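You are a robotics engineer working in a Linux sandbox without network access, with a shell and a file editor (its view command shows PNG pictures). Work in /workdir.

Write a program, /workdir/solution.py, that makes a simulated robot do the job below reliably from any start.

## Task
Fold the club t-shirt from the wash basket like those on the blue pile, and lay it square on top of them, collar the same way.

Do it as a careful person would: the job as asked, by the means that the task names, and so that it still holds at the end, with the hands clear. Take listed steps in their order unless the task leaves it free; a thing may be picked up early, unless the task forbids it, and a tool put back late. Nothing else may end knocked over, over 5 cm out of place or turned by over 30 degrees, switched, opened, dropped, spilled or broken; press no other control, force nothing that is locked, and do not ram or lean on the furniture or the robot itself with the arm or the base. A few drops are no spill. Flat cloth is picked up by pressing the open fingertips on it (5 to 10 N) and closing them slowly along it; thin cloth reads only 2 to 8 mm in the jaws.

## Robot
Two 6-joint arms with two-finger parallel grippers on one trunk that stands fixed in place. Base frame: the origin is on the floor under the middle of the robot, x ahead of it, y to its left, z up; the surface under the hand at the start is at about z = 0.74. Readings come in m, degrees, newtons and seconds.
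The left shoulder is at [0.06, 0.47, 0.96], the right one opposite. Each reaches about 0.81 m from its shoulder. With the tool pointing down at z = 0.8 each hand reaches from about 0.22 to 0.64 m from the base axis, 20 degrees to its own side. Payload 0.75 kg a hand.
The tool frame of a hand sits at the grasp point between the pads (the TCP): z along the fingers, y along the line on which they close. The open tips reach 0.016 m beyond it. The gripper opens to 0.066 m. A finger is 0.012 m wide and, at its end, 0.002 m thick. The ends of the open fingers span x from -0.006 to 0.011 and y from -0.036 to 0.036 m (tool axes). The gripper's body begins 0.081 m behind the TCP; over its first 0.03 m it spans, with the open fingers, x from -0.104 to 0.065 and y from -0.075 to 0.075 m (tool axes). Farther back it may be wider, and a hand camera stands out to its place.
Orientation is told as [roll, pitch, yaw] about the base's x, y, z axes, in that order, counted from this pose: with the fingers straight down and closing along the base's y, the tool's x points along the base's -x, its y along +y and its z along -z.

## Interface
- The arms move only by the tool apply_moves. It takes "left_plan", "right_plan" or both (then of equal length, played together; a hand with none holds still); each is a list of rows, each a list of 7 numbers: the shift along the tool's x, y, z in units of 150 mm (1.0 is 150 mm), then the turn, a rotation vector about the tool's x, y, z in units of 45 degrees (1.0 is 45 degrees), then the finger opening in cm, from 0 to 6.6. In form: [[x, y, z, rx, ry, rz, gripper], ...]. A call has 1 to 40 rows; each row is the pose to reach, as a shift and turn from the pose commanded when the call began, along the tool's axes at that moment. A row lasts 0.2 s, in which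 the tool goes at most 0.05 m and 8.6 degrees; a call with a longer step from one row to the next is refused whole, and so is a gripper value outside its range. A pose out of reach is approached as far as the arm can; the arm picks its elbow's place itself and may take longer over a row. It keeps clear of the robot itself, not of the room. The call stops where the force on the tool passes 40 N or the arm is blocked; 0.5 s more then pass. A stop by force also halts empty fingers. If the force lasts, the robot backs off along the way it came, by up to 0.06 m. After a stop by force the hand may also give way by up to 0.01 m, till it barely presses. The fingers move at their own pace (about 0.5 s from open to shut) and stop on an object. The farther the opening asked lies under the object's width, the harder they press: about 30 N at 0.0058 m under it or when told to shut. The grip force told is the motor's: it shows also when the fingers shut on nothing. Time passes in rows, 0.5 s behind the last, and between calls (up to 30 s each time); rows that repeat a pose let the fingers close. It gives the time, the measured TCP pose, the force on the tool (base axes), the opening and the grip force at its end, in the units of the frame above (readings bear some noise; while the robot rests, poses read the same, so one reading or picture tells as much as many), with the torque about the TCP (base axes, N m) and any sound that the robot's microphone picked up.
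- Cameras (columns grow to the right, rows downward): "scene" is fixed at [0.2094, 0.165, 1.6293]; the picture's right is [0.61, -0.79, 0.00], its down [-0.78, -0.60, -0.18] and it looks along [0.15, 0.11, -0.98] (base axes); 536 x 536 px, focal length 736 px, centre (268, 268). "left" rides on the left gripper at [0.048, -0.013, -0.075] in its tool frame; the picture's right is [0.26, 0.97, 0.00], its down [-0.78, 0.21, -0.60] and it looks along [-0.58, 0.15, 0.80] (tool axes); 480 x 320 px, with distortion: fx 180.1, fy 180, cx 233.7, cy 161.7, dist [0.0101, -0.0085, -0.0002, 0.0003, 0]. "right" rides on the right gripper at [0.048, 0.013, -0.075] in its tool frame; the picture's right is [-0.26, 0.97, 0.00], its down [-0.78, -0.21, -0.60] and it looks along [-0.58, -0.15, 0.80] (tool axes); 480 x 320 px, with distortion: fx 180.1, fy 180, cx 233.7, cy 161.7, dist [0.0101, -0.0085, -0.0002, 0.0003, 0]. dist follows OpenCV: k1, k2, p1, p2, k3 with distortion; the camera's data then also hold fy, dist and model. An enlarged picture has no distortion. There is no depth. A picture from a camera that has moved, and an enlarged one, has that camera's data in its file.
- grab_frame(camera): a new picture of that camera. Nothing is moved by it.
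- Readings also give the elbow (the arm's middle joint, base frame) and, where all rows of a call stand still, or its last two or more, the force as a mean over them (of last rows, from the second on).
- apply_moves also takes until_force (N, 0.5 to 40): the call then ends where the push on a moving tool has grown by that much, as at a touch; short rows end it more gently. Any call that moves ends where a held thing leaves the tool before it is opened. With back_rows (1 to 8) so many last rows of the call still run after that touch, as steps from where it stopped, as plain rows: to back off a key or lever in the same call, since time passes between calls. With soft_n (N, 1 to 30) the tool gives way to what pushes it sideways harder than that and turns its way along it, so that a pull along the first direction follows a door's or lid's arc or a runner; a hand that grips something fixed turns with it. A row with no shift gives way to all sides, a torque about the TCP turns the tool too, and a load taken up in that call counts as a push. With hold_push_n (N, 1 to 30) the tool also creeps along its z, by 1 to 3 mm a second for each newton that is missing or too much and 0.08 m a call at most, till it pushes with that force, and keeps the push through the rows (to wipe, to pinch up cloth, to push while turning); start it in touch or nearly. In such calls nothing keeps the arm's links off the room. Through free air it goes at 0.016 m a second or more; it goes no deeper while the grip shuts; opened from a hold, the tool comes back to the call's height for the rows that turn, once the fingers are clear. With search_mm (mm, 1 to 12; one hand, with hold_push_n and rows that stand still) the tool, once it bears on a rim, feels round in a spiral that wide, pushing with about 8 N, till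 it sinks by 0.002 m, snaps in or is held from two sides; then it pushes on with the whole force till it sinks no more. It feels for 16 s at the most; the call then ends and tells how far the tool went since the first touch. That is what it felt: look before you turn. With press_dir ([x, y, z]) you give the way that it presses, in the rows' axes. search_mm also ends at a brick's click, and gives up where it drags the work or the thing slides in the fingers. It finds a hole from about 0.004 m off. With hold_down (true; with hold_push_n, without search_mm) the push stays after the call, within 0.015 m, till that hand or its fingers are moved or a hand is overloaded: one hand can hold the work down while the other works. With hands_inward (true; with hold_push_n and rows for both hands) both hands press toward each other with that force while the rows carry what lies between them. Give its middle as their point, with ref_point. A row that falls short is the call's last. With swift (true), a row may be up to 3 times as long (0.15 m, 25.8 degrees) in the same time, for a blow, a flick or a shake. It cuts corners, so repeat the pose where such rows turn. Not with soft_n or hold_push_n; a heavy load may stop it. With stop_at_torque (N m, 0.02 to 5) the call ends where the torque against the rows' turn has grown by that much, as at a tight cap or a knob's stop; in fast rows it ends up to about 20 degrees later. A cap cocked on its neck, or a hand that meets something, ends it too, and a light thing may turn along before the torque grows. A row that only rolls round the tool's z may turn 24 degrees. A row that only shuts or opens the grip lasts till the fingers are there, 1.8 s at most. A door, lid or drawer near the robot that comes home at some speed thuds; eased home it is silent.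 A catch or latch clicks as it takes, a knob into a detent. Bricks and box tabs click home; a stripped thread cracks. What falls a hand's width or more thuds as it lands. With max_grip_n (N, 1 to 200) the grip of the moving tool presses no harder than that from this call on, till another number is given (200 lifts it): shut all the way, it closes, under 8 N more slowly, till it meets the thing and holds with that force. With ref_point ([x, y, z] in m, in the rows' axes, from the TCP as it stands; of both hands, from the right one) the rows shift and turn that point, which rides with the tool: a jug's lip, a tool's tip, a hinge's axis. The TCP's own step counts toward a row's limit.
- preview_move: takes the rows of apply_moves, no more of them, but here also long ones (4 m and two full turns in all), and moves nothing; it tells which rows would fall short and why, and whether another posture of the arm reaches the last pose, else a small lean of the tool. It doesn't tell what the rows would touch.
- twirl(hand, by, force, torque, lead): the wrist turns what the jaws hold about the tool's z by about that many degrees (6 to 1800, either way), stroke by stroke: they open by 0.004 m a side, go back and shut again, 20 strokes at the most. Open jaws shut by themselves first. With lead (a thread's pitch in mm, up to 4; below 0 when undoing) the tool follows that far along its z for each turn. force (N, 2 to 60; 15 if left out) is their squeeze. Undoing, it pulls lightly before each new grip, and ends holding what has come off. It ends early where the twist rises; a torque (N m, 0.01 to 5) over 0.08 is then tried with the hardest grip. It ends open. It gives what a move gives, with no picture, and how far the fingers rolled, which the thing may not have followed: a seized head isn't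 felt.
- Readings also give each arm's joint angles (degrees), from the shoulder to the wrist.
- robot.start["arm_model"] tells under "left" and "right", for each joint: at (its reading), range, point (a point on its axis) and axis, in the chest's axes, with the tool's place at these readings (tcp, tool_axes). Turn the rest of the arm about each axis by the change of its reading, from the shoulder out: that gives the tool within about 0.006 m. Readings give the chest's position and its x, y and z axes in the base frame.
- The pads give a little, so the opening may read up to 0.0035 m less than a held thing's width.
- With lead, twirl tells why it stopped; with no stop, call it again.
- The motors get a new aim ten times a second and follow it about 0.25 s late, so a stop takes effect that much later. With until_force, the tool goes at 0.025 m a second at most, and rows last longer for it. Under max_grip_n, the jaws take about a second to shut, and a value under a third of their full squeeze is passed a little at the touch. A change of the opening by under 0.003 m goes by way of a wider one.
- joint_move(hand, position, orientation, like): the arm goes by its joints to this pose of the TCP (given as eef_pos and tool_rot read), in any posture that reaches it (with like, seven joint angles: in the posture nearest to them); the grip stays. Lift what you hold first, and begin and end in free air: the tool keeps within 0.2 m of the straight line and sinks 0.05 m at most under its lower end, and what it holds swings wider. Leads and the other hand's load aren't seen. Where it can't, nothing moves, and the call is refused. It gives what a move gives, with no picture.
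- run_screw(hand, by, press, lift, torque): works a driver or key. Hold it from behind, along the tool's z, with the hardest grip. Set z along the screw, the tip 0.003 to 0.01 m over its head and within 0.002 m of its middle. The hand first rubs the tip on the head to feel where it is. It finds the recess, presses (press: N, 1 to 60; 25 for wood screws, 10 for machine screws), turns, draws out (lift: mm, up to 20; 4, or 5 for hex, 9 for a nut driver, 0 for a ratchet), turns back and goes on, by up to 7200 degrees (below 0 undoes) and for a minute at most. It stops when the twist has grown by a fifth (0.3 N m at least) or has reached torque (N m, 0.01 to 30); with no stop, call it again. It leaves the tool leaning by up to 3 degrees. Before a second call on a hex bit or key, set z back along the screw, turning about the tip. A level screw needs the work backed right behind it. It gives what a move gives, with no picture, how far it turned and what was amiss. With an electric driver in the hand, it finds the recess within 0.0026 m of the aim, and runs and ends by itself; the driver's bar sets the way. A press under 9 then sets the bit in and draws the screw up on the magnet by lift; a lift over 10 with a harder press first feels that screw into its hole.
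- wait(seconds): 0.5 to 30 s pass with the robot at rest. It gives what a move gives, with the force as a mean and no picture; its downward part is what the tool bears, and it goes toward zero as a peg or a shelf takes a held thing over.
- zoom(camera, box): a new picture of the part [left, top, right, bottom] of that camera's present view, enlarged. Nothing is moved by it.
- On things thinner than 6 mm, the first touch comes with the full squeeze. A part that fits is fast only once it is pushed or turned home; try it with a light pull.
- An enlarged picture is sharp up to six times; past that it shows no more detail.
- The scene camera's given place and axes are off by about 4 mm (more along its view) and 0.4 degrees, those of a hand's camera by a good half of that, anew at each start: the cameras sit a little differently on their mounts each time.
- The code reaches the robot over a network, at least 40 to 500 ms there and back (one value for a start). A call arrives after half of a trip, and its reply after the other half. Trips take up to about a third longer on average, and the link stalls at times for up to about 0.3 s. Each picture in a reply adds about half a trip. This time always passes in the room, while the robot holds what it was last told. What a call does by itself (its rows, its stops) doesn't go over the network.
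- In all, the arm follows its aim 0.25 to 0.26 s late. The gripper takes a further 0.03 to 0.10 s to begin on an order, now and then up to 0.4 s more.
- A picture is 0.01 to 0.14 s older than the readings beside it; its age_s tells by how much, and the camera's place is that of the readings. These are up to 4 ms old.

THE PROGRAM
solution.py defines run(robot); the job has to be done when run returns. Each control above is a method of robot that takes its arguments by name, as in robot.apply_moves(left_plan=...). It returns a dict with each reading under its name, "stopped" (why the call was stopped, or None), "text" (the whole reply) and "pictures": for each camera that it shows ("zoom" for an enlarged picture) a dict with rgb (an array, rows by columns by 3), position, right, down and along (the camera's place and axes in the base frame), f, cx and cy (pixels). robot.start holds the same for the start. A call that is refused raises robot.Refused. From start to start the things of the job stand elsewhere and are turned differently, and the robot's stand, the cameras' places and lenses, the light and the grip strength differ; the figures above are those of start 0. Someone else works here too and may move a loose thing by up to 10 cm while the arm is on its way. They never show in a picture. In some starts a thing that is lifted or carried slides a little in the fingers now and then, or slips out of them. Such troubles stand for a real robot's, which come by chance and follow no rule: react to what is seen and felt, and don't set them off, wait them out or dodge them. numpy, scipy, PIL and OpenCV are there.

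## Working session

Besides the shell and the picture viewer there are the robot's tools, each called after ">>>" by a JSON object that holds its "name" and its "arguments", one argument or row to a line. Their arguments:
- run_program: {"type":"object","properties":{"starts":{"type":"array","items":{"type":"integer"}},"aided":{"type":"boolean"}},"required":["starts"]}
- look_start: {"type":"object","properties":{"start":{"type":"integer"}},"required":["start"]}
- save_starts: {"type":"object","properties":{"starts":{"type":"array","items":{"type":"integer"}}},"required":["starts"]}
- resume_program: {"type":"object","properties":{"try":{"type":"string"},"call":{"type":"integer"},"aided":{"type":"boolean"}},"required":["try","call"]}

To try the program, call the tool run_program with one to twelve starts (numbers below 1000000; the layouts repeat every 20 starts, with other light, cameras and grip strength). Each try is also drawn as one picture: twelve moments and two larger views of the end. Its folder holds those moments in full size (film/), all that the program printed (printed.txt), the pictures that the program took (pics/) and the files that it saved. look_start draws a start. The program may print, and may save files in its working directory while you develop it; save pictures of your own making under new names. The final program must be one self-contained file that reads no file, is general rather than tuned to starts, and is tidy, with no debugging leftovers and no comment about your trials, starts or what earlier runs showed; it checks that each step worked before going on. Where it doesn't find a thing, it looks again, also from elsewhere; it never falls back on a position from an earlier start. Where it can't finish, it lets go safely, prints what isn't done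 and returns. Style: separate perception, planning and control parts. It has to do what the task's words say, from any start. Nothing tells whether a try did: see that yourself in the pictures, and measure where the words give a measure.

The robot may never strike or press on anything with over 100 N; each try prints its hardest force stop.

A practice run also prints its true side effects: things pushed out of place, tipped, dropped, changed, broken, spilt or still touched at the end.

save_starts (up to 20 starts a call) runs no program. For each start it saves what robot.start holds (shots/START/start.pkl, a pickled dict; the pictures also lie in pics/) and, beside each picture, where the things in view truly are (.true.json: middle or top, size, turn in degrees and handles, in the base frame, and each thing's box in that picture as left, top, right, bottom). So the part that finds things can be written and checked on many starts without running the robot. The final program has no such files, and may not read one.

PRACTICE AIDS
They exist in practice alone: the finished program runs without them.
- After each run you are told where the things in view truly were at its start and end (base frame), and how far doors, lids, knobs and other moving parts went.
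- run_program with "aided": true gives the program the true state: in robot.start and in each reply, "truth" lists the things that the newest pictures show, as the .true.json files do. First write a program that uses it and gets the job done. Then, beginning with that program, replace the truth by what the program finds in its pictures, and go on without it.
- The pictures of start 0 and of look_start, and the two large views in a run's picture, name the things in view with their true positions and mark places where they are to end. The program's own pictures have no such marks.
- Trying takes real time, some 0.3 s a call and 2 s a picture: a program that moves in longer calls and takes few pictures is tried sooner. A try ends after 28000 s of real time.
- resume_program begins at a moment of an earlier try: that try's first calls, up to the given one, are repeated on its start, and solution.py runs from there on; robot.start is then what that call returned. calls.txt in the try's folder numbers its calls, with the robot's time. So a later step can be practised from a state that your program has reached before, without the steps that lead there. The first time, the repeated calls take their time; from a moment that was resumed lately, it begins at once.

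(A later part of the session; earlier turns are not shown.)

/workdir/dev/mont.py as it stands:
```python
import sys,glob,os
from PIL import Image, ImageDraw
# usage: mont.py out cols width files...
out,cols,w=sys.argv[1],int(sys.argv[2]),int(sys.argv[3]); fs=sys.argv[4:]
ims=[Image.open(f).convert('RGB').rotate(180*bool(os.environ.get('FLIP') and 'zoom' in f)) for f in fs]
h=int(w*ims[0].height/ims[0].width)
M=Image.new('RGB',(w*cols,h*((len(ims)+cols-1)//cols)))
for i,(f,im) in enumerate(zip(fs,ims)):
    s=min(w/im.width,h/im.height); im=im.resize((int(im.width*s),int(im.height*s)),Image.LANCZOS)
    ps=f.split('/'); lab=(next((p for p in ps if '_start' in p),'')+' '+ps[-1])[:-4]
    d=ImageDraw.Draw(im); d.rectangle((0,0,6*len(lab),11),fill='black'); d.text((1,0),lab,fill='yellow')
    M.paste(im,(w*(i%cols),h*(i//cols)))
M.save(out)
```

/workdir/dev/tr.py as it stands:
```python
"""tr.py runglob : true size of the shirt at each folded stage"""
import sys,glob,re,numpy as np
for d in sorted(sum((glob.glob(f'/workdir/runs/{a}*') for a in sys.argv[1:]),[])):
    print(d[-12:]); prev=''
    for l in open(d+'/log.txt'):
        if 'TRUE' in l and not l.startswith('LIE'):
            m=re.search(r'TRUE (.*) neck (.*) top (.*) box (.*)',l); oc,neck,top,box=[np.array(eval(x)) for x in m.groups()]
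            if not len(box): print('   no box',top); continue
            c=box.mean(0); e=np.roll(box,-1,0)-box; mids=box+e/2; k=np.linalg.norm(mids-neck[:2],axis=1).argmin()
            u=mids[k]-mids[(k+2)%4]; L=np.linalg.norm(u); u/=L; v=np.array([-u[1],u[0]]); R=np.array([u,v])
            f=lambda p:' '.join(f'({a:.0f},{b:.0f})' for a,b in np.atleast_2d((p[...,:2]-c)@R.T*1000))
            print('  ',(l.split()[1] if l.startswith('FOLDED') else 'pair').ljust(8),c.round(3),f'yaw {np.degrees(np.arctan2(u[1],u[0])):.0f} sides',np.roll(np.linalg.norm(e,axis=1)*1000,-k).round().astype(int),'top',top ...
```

View /tmp/m.png

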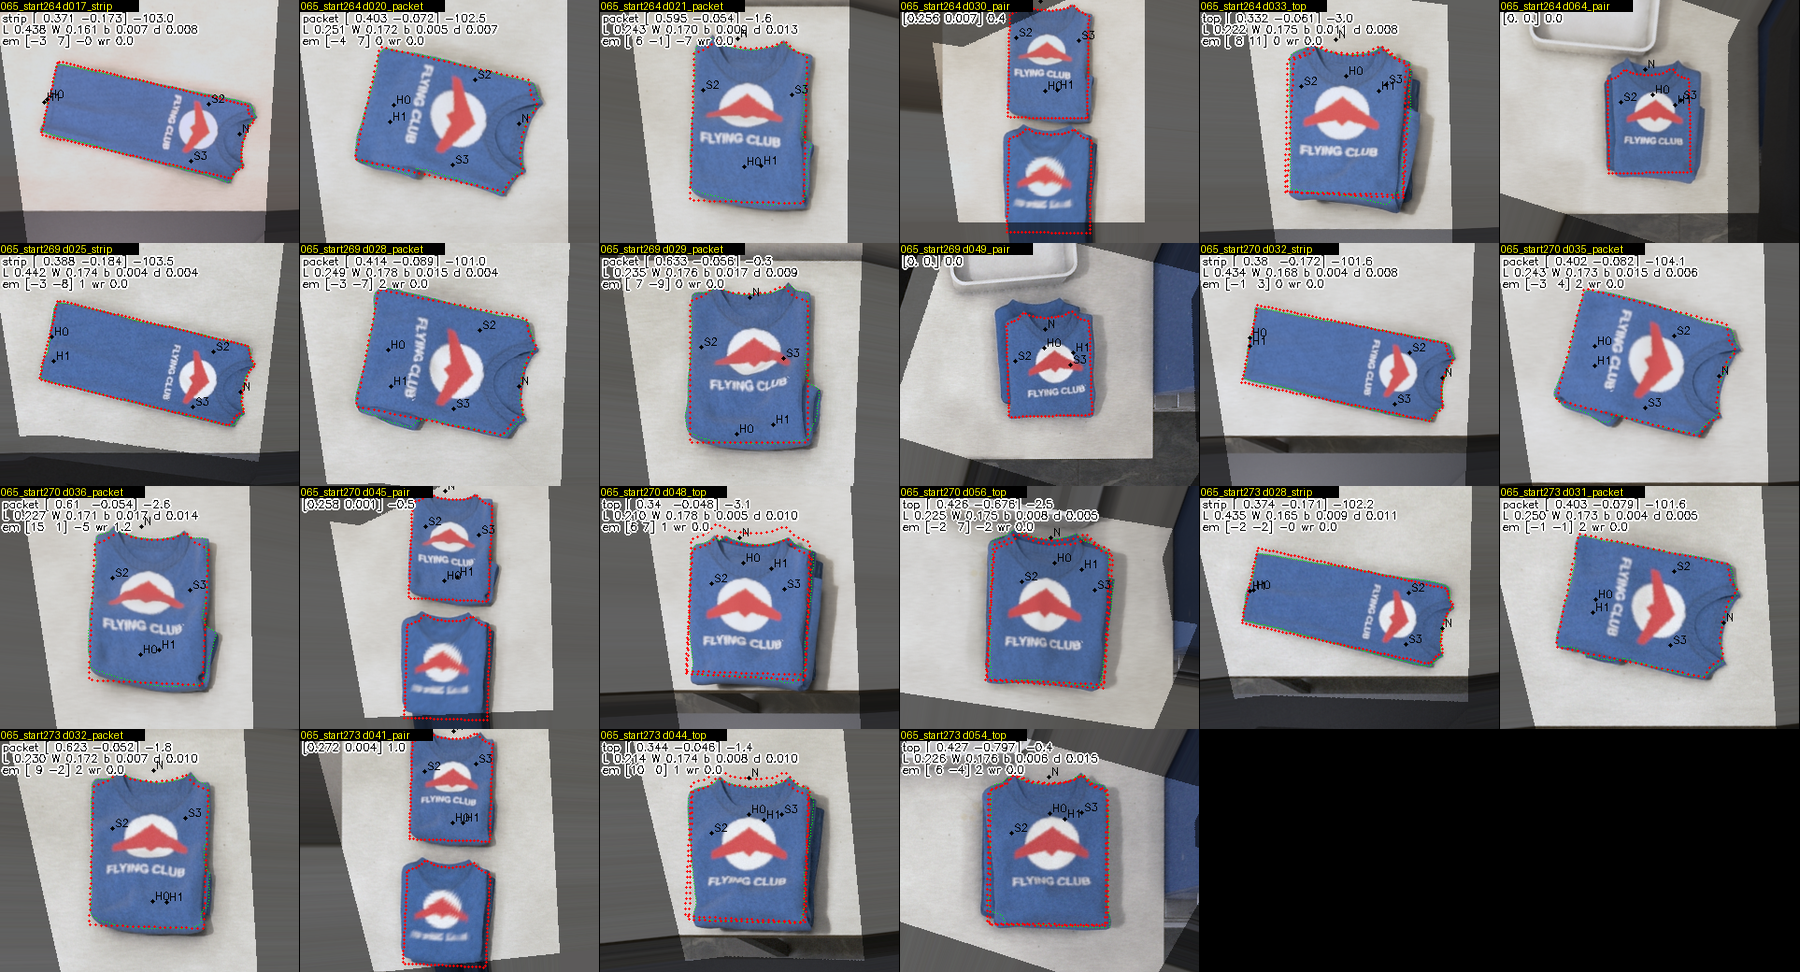

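```bash
cd /workdir; awk '/STEP return_pile/{n++} n==1||n==9' runs/065_start264/log.txt | cut -c1-130 | grep -v "^register\|^follow\|1.4[0-9]*\]\|^TRUE\|^TEXT\|0.9[0-9]*\]\|0.8[34][0-9]*\]" | sed 's/ t[0-9]*$//' | sed -n '1,22p;44,75p'; python3 dev/tr.py 064 | grep "strip\|packet"; grep -o "X = dict(extra=[.0-9]*" runs/06[345]*/solution.py | head -3
```

```text
STEP return_pile at 344.2
PILE seen [ 0.334 -0.06 ] -2.5 [0.349, -0.045, 0.771] -2 [0.346, -0.055, 0.75] -2
  352.8 l [0.339 0.062 0.865] e[ 1  2 -4] F[0 0 0] tilt 24 gap 65.7 q[ 49  25  98  24  43 -59]
shift left [0.01  0.028] 0.164
  354.9 l [0.339 0.09  0.792] e[-3  1 -2] F[ 0 -2  1] tilt 24 gap 65.7 q[ 47  30 106  34  32 -73]
  355.7 l [0.339 0.09  0.778] e[-3  1 -3] F[ 1 -1  0] tilt 24 gap 65.7 q[ 47  32 106  36  30 -75]
  356.5 l [0.339 0.09  0.768] e[-4  1 -4] F[ 0 -1  0] tilt 24 gap 65.7 q[ 47  34 106  37  29 -77]
  357.9 l [0.338 0.03  0.766] e[13 40 -2] F[ 2 -2  1] tilt 23 gap 65.8 q[ 47  37  99  33  32 -69]
SETBACK stopped in row 3 (left hand): the force on the tool passed its limit at 40 N (the readings are from after the stop); the c
  358.7 l [0.35  0.07  0.774] e[-2  3 -7] F[ 2 -2 -1] tilt 23 gap 65.7 q[ 47  36 100  32  32 -68]
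  360.3 l [0.35  0.07  0.894] e[ -4   6 -12] F[ 0  0 -1] tilt 23 gap 65.7 q[ 47  23  96  22  48 -56]
STEP return_pile at 470.5
ANCHOR left 471.4 None [ -2.   3. -10.] 1.1715135841851074
  473.6 l [0.25 0.6  1.07] e[ 3 -1  2] F[2 1 1] tilt 0 gap 35.6 q[-34 -24 111   0  93  -5]
PILE seen [ 0.334 -0.06 ] -2.5 [0.349, -0.045, 0.771] -2 [0.346, -0.055, 0.75] -2
  478.6 l [0.339 0.062 0.865] e[-2  0 -4] F[0 0 0] tilt 24 gap 65.7 q[ 49  25  98  24  43 -59]
shift left [0.01  0.026] 0.168
  480.6 l [0.339 0.088 0.792] e[-5 -1 -4] F[1 0 1] tilt 24 gap 65.7 q[ 47  31 105  33  32 -72]
  481.5 l [0.339 0.088 0.778] e[-5 -1 -4] F[ 0 -1  0] tilt 24 gap 65.7 q[ 47  33 105  35  30 -74]
  482.3 l [0.339 0.088 0.768] e[-6  0 -4] F[-1  1  0] tilt 24 gap 65.7 q[ 47  34 105  36  29 -76]
  483.6 l [0.338 0.03  0.766] e[12 19 -2] F[-3 13 11] tilt 24 gap 65.4 q[ 50  39  95  29  32 -64]
  484.6 l [ 0.325 -0.005  0.772] e[16 20 -6] F[ 0 12 11] tilt 24 gap 65.9 q[ 54  41  91  21  30 -44]
  519.6 r [ 0.388 -0.258  0.788] e[-2 -1 -2] F[0 0 1] tilt 24 gap 65.9 q[ 42  35  98 -19  65 142]
  520.4 r [ 0.388 -0.258  0.774] e[-3 -1 -3] F[0 0 0] tilt 24 gap 65.9 q[ 42  37  98 -19  64 143]
  522.4 r [ 0.386 -0.31   0.765] e[-5 17 -5] F[1 7 4] tilt 24 gap 65.9 q[ 39  34 106 -22  56 142]
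  523.5 r [ 0.379 -0.348  0.767] e[-4  4 -6] F[2 2 1] tilt 24 gap 65.9 q[ 34  31 114 -26  52 140]
  524.5 r [ 0.379 -0.387  0.768] e[-7  3 -7] F[ 2  1 -1] tilt 24 gap 65.9 q[ 28  28 119 -29  48 137]
  525.6 r [ 0.379 -0.426  0.769] e[-7  4 -8] F[ 2  1 -1] tilt 24 gap 65.9 q[ 22  26 123 -32  45 135]
  526.6 r [ 0.378 -0.464  0.77 ] e[-7  4 -9] F[ 2  2 -2] tilt 24 gap 65.9 q[ 16  25 126 -36  42 132]
  527.6 r [ 0.376 -0.503  0.771] e[-5  4 -7] F[ 3  2 -2] tilt 24 gap 65.9 q[  9  23 129 -39  39 128]
  528.7 r [ 0.376 -0.478  0.769] e[-7 -1 -5] F[-1  0  0] tilt 24 gap 65.9 q[ 13  23 128 -38  40 130]
PILE seen [ 0.369 -0.591] -2.1 [0.387, -0.407, 0.771] -6 [0.384, -0.414, 0.75] -8
NOTE push err [-9  2] -3.1
  537.6 r [ 0.373 -0.469  0.865] e[-2  1  1] F[0 0 1] tilt 24 gap 65.9 q[ 15   7 125 -28  57 118]
shift right [0.03  0.016] 0.1
  539.4 r [ 0.373 -0.453  0.787] e[-2  0 -2] F[0 0 1] tilt 24 gap 65.9 q[ 18  20 126 -33  45 130]
  540.3 r [ 0.373 -0.453  0.773] e[-3  0 -3] F[0 0 1] tilt 24 gap 65.9 q[ 18  23 127 -35  43 132]
  542.1 r [ 0.372 -0.501  0.765] e[ 0 11 -3] F[2 3 0] tilt 24 gap 65.9 q[ 11  24 129 -40  38 131]
  543.4 r [ 0.364 -0.54   0.766] e[ 5 33 -4] F[-2  0  0] tilt 23 gap 65.9 q[  8  22 132 -44  34 128]
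SETBACK stopped in row 2 (right hand): the force on the tool passed its limit at 40 N (the readings are from after the stop); the 
  544.2 r [ 0.368 -0.506  0.772] e[-2  0 -5] F[ 0  0 -2] tilt 23 gap 65.9 q[  8  21 132 -42  36 126]
  545.8 r [ 0.368 -0.506  0.892] e[-3  0 -8] F[ 0 -1 -1] tilt 23 gap 65.9 q[  8   2 128 -28  55 107]
STEP tidy_up at 545.8
ANCHOR right 546.7 None [-4. -0. -8.] 1.025468028410499
PILE seen [ 0.37  -0.601] 0.0 [0.377, -0.599, 0.771] -4 [0.374, -0.605, 0.75] -6
  554.2 r [ 0.37  -0.479  0.865] e[-2  1  2] F[0 0 0] tilt 24 gap 65.9 q[ 14   6 127 -29  55 116]
shift right [0.03  0.014] 0.092
  556.0 r [ 0.37  -0.465  0.786] e[-1  1 -2] F[1 0 0] tilt 24 gap 65.9 q[ 16  20 128 -36  43 130]
  556.9 r [ 0.37  -0.465  0.772] e[ 0  1 -2] F[1 0 0] tilt 24 gap 65.9 q[ 16  22 128 -38  40 132]
  557.7 r [ 0.37  -0.465  0.762] e[-1  1 -1] F[0 0 2] tilt 24 gap 65.9 q[ 16  24 128 -39  39 133]
  558.8 r [ 0.37  -0.511  0.763] e[ 1  5 -1] F[1 3 0] tilt 24 gap 65.9 q[  8  23 131 -44  35 131]
  559.8 r [ 0.366 -0.548  0.763] e[ 5 12 -1] F[1 5 1] tilt 24 gap 65.9 q[  2  22 133 -50  31 128]
  560.8 r [ 0.368 -0.585  0.763] e[ 0 17 -1] F[-4  8  6] tilt 24 gap 65.9 q[ -4  22 133 -52  29 123]
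  561.9 r [ 0.371 -0.622  0.766] e[-1 47 -4] F[-1 -1  0] tilt 23 gap 65.9 q[ -5  22 132 -52  29 121]
   |strip   [ 0.382 -0.157] yaw -102 sides [175 418 150 410] top 0.763 neck (214,11) H (-206,-7) (-202,-11) S (138,61) (129,-70)
   |packet  [ 0.408 -0.064] yaw -101 sides [175 234 160 245] top 0.778 neck (128,11) H (-76,7) (-71,-29) S (53,63) (44,-71)
   |packet  [ 0.638 -0.071] yaw -10 sides [173 235 162 217] top 0.78 neck (120,11) H (-73,14) (-60,-23) S (48,66) (37,-66)
   |strip   [ 0.375 -0.161] yaw -102 sides [169 418 137 417] top 0.777 neck (219,3) H (-171,15) (-167,38) S (161,75) (109,-41)
   |packet  [ 0.414 -0.08 ] yaw -103 sides [169 218 179 267] top 0.785 neck (135,4) H (-56,-11) (-49,8) S (73,73) (30,-48)
   |packet  [ 0.645 -0.074] yaw -26 sides [177 212 176 241] top 0.784 neck (130,0) H (-51,-5) (-45,15) S (73,74) (24,-43)
runs/063_start223/solution.py:X = dict(extra=.02
runs/064_start240/solution.py:X = dict(extra=.028
runs/064_start242/solution.py:X = dict(extra=.028
```

```bash
cd /workdir; awk '/STEP stack/{n++} n==1' runs/065_start269/log.txt | cut -c1-330 | grep -v "^register\|^follow\|1.4[0-9]*\]\|^TRUE" | sed 's/ t[0-9]*$//' | grep -v "^TEXT" | tail -22; for s in 262 264 270 273; do awk '/STEP stack/{n++} /STEP inspect/{n++} n==1' runs/065_start$s/log.txt | cut -c1-130 | grep  "^  \|PILE" | sed 's/ q\[.*//' | (sed -n '/PILE/p;$!{h;d}' ) ; awk '/STEP stack/{n++} /STEP inspect/{n++} n==1' runs/065_start$s/log.txt | tail -4 | head -2 | sed 's/ q\[.*//'; grep -A1 "FOLDED |top" runs/065_start$s/log.txt | grep PILE; done; grep -h "robot's body" runs/0[2-6]*/log.txt -B2 | grep "^  " | cut -c1-110 | tail
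```

```text
  422.8 r [ 0.537 -0.12   0.812] e[-1 -5 -5] F[0 0 1] tilt 28 gap 40.0 q[ 30  44  75  25  42 -54]
shift left [-0.014  0.002] 0.02
shift right [-0.012 -0.006] 0.024
  424.8 l [0.529 0.012 0.778] e[ 0  6 -5] F[-1  0  2] tilt 32 gap 40.4 q[ 39  59  55  24  42 -47]
  424.8 r [ 0.526 -0.12   0.778] e[ 1 -4 -2] F[0 0 3] tilt 28 gap 40.0 q[ 31  46  78  28  36 -57]
  425.6 l [0.526 0.009 0.768] e[ 3  8 -3] F[-1  1  4] tilt 32 gap 40.4 q[ 39  60  55  25  41 -47]
  425.6 r [ 0.524 -0.121  0.767] e[ 4 -2  4] F[0 0 6] tilt 28 gap 40.0 q[ 31  47  78  29  35 -58]
  426.6 l [0.526 0.009 0.765] e[ 3  7 -1] F[-1  3  6] tilt 32 gap 40.4 q[ 39  60  55  25  41 -47]
  426.6 r [ 0.524 -0.121  0.764] e[ 4 -2  6] F[-1 -2 10] tilt 28 gap 40.0 q[ 31  47  78  29  35 -59]
  427.5 l [0.526 0.009 0.763] e[4 6 1] F[-1  2  7] tilt 32 gap 40.4 q[ 39  60  55  25  40 -47]
  429.2 l [0.526 0.009 0.763] e[2 3 1] F[-1  0  7] tilt 32 gap 8.4 q[ 40  60  55  26  40 -48]
  429.2 r [ 0.524 -0.121  0.764] e[5 0 7] F[-1 -2 11] tilt 28 gap 8.0 q[ 31  47  78  30  34 -59]
  431.1 l [0.411 0.028 0.893] e[ -3   3 -18] F[ 2 -3 -2] tilt 32 gap 7.6 q[ 48  30  88  19  36 -35]
  431.1 r [ 0.415 -0.118  0.889] e[ -1   1 -13] F[ 2  2 -1] tilt 28 gap 7.6 q[ 39  23 100  24  38 -48]
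  433.6 l [0.216 0.024 0.817] e[ 0  5 -3] F[0 0 1] tilt 28 gap 7.6 q[ 71  23 114  -4  15   6]
  433.6 r [ 0.221 -0.122  0.816] e[ 0 -3 -2] F[0 0 1] tilt 23 gap 7.6 q[ 64  13 130  10  15 -17]
  434.8 r [ 0.209 -0.132  0.936] e[  19    4 -122] F[ 0 -1  3] tilt 23 gap 39.2 q[ 63  13 130  10  14 -16]
SETBACK stopped in row 2 (left hand): the arm was blocked (hand on the robot's body); the commanded pose is now the measured one
  435.7 r [ 0.228 -0.128  0.825] e[-1 -3 -6] F[ 0  0 -2] tilt 23 gap 39.6 q[ 62  12 130   8  16 -15]
  437.4 r [ 0.228 -0.128  0.945] e[ -2  -4 -11] F[0 0 0] tilt 23 gap 39.6 q[ 62  -3 122   4  40 -10]
  438.3 l [0.227 0.033 0.824] e[ 0  3 -9] F[ 0  0 -1] tilt 27 gap 39.6 q[ 70  23 114  -4  17   5]
  440.0 l [0.227 0.033 0.944] e[  1   4 -10] F[ 0 -1 -1] tilt 27 gap 39.6 q[ 69   9 107  -2  38   3]
PILE seen [ 0.355 -0.057] 2.1 [0.329, -0.32, 0.771] 3 [0.333, -0.33, 0.75] 1
  351.5 l [0.245 0.02  0.818] e[-1 -1 -2] F[ 0 -3  0] tilt 30 gap 7.6
  351.5 r [ 0.25  -0.133  0.816] e[-2  0  1] F[1 2 1] tilt 24 gap 5.9
PILE [0.35, -0.05, 0.771] 1 [0.353, -0.06, 0.75] 0
PILE seen [ 0.335 -0.056] -1.2 [0.344, -0.279, 0.771] -4 [0.341, -0.289, 0.75] -3
  339.0 l [0.236 0.004 0.818] e[ 0 -2 -1] F[ 0 -2  3] tilt 28 gap 6.6
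  339.0 r [ 0.231 -0.109  0.816] e[0 1 0] F[1 2 2] tilt 24 gap 6.2
PILE [0.349, -0.045, 0.771] -2 [0.346, -0.055, 0.75] -2
PILE seen [ 0.352 -0.047] -1.8 [0.375, -0.254, 0.771] 3 [0.374, -0.259, 0.75] 3
  477.7 l [0.246 0.02  0.818] e[-2 -2 -1] F[ 0 -4  1] tilt 28 gap 7.1
  477.7 r [ 0.236 -0.106  0.816] e[-1 -1  0] F[0 3 1] tilt 24 gap 6.5
PILE [0.358, -0.041, 0.771] -2 [0.354, -0.05, 0.75] -2
PILE [0.424, -0.443, 0.771] -4 [0.419, -0.448, 0.75] -4
PILE seen [ 0.351 -0.044] -2.7 [0.348, -0.285, 0.771] 1 [0.348, -0.294, 0.75] 0
  527.5 l [0.252 0.016 0.817] e[ 2 -1 -1] F[ 1 -2  1] tilt 30 gap 8.2
  527.5 r [ 0.246 -0.11   0.816] e[ 0 -4 -1] F[1 2 1] tilt 24 gap 6.1
PILE [0.356, -0.043, 0.771] -3 [0.354, -0.054, 0.75] -3
PILE [0.442, -0.608, 0.771] -2 [0.441, -0.613, 0.75] -4
  195.8 l [0.264 0.09  0.77 ] e[ 2  0 -2] F[ 0 -1  0] tilt 15 gap 3.1 q[ 58  29 111  18  29 -50] t39
  195.8 r [ 0.244 -0.28   0.77 ] e[ 15 -10  -2] F[1 1 0] tilt 14 gap 3.1 q[ 35  12 147  42  14 -93] t39
  335.8 l [0.24 0.06 0.77] e[6 1 0] F[1 0 4] tilt 15 gap 4.6 q[ 64  30 109   6  26 -15] t54
  335.8 r [ 0.343 -0.325  0.77 ] e[ 3 -2  1] F[1 0 0] tilt 15 gap 4.4 q[  18   20  129   27   33 -111] t54
  296.7 l [0.268 0.039 0.77 ] e[ 1  2 -2] F[0 0 1] tilt 15 gap 3.8 q[ 61  35 100  14  34 -42] t26
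  296.7 r [ 0.249 -0.326  0.77 ] e[ 5 -2  1] F[2 0 1] tilt 15 gap 2.4 q[  26   10  151   48   18 -106] t26
  434.8 l [0.204 0.034 0.937] e[  23   -1 -124] F[0 1 2] tilt 27 gap 39.6 q[ 70  23 114  -5  15   6] t9
  434.8 r [ 0.209 -0.132  0.936] e[  19    4 -122] F[ 0 -1  3] tilt 23 gap 39.2 q[ 63  13 130  10  14 -16] t9
  280.0 l [0.263 0.09  0.77 ] e[ 0  2 -2] F[1 0 2] tilt 15 gap 3.7 q[ 58  29 112  18  28 -50] t19
  280.0 r [ 0.243 -0.28   0.77 ] e[ 4 -1  0] F[1 0 1] tilt 15 gap 3.2 q[ 37  11 147  44  16 -92] t19
```

```bash
cd /workdir; python3 dev/mont.py /tmp/m.png 6 280 $(ls runs/065_start260/d*_lie.png | tail -12) $(ls runs/065_start262/d*_top.png) $(ls runs/065_start262/d*_lie.png | tail -1) $(ls runs/065_start270/d*_lie.png | sed -n 4,7p); awk '/^LIE SIDE/{n++} n>=6' runs/065_start260/log.txt | grep "LIE\| l \[.*0\.7[0-9]* *\].*gap [0-9]\.[0-9]" | cut -c1-75
```

```text
LIE SIDE+1 sc 1.00=0.88-0.01 sp 0.00 yaw -85 up 1 A 0.121|co 0.9 sh 0.9/0.9
  359.2 l [0.485 0.108 0.757] e[ 0 -3  0] F[-2  0  6] tilt 0 gap 3.2 q[ 40 
  367.0 l [0.56 0.09 0.77] e[ -7  -4 -10] F[-4  3  1] tilt 15 gap 3.0 q[ 35
LIE SIDE-1 sc 0.99=0.87-0.01 sp 0.00 yaw -72 up 1 A 0.121|co 0.9 sh 0.9/0.5
  384.4 l [0.354 0.017 0.758] e[-5 -3 -1] F[-2  3  5] tilt 0 gap 3.5 q[ 58 
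  392.5 l [0.271 0.09  0.77 ] e[ 3 -3  2] F[1 0 2] tilt 15 gap 3.0 q[ 57  3
LIE SIDE+1 sc 1.01=0.89-0.01 sp 0.00 yaw -91 up 1 A 0.124|co 1.0 sh 0.9/1.0
  414.0 l [0.484 0.071 0.758] e[-1 -5  1] F[-1  1  6] tilt 8 gap 2.0 q[ 42 
  420.1 l [0.484 0.071 0.757] e[ 0 -5  2] F[ 0 -1  7] tilt 8 gap 2.5 q[ 42 
  427.9 l [0.56 0.09 0.77] e[-7 -6 -9] F[-4  2  1] tilt 15 gap 2.5 q[ 35  6
LIE SIDE-1 sc 0.85=0.78-0.06 sp 0.00 yaw -77 up 1 A 0.109|co 0.8 sh 0.9/0.4
  445.8 l [0.405 0.04  0.755] e[ 0 -2  2] F[0 2 6] tilt 0 gap 2.5 q[ 51  55
  447.9 l [0.405 0.04  0.754] e[ 1 -2  3] F[0 1 8] tilt 0 gap 2.5 q[ 51  56
  456.4 l [0.271 0.09  0.77 ] e[2 0 0] F[1 0 0] tilt 15 gap 2.2 q[ 57  29 1
LIE SIDE+1 sc 0.84=0.77-0.04 sp 0.01 yaw -82 up 1 A 0.118|co 0.9 sh 0.9/1.0
  475.1 l [0.473 0.081 0.755] e[ 1 -3  2] F[-1  2  6] tilt 0 gap 2.2 q[ 44 
  476.5 l [0.473 0.081 0.753] e[ 2 -4  4] F[-1  2  6] tilt 0 gap 2.2 q[ 44 
  484.6 l [0.56 0.09 0.77] e[-1 -2 -5] F[-4  3  0] tilt 15 gap 2.2 q[ 34  6
```

View /tmp/m.png

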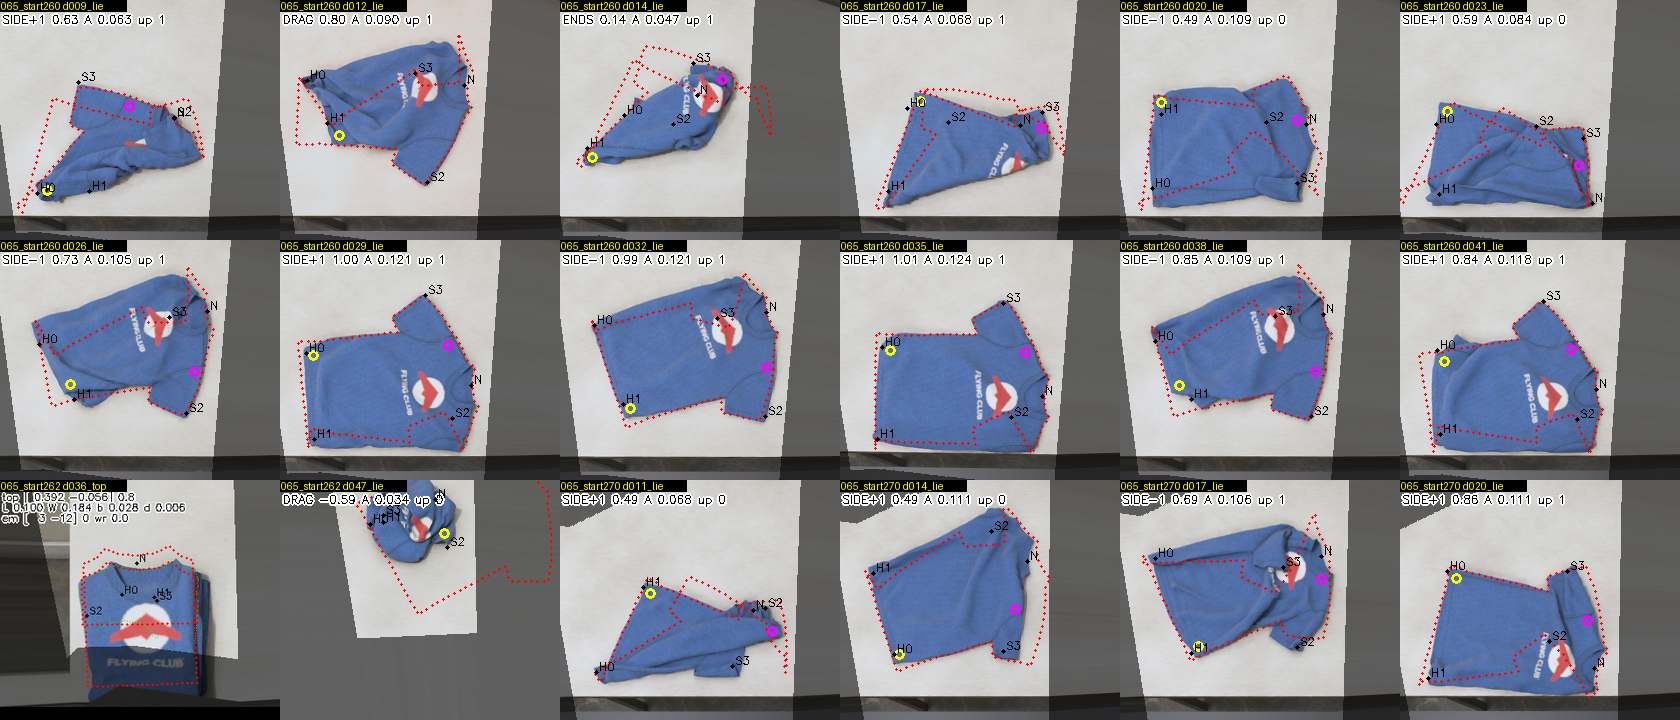

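```bash
cd /workdir && wc -l src/*.py && cat dev/X.txt
```

```text
    94 src/a_geometry.py
   667 src/b_perception.py
   482 src/c_planning.py
   280 src/d_control.py
   392 src/e_job.py
   129 src/z_debug.py
  2044 total
extra=.021, onward=-.03, stops=[(0,.07,1),(-.015,.115,1),(-.065,.11,.8),(-.115,.085,.5),(-.15,.055,.3),(-.165,.04,.3)],
inside=.024, side=.022, yaw=70, open=4.0, force=7.0, end=.007, h=(.10,.125,.125,.11,.085,.072), brush=-.012
```

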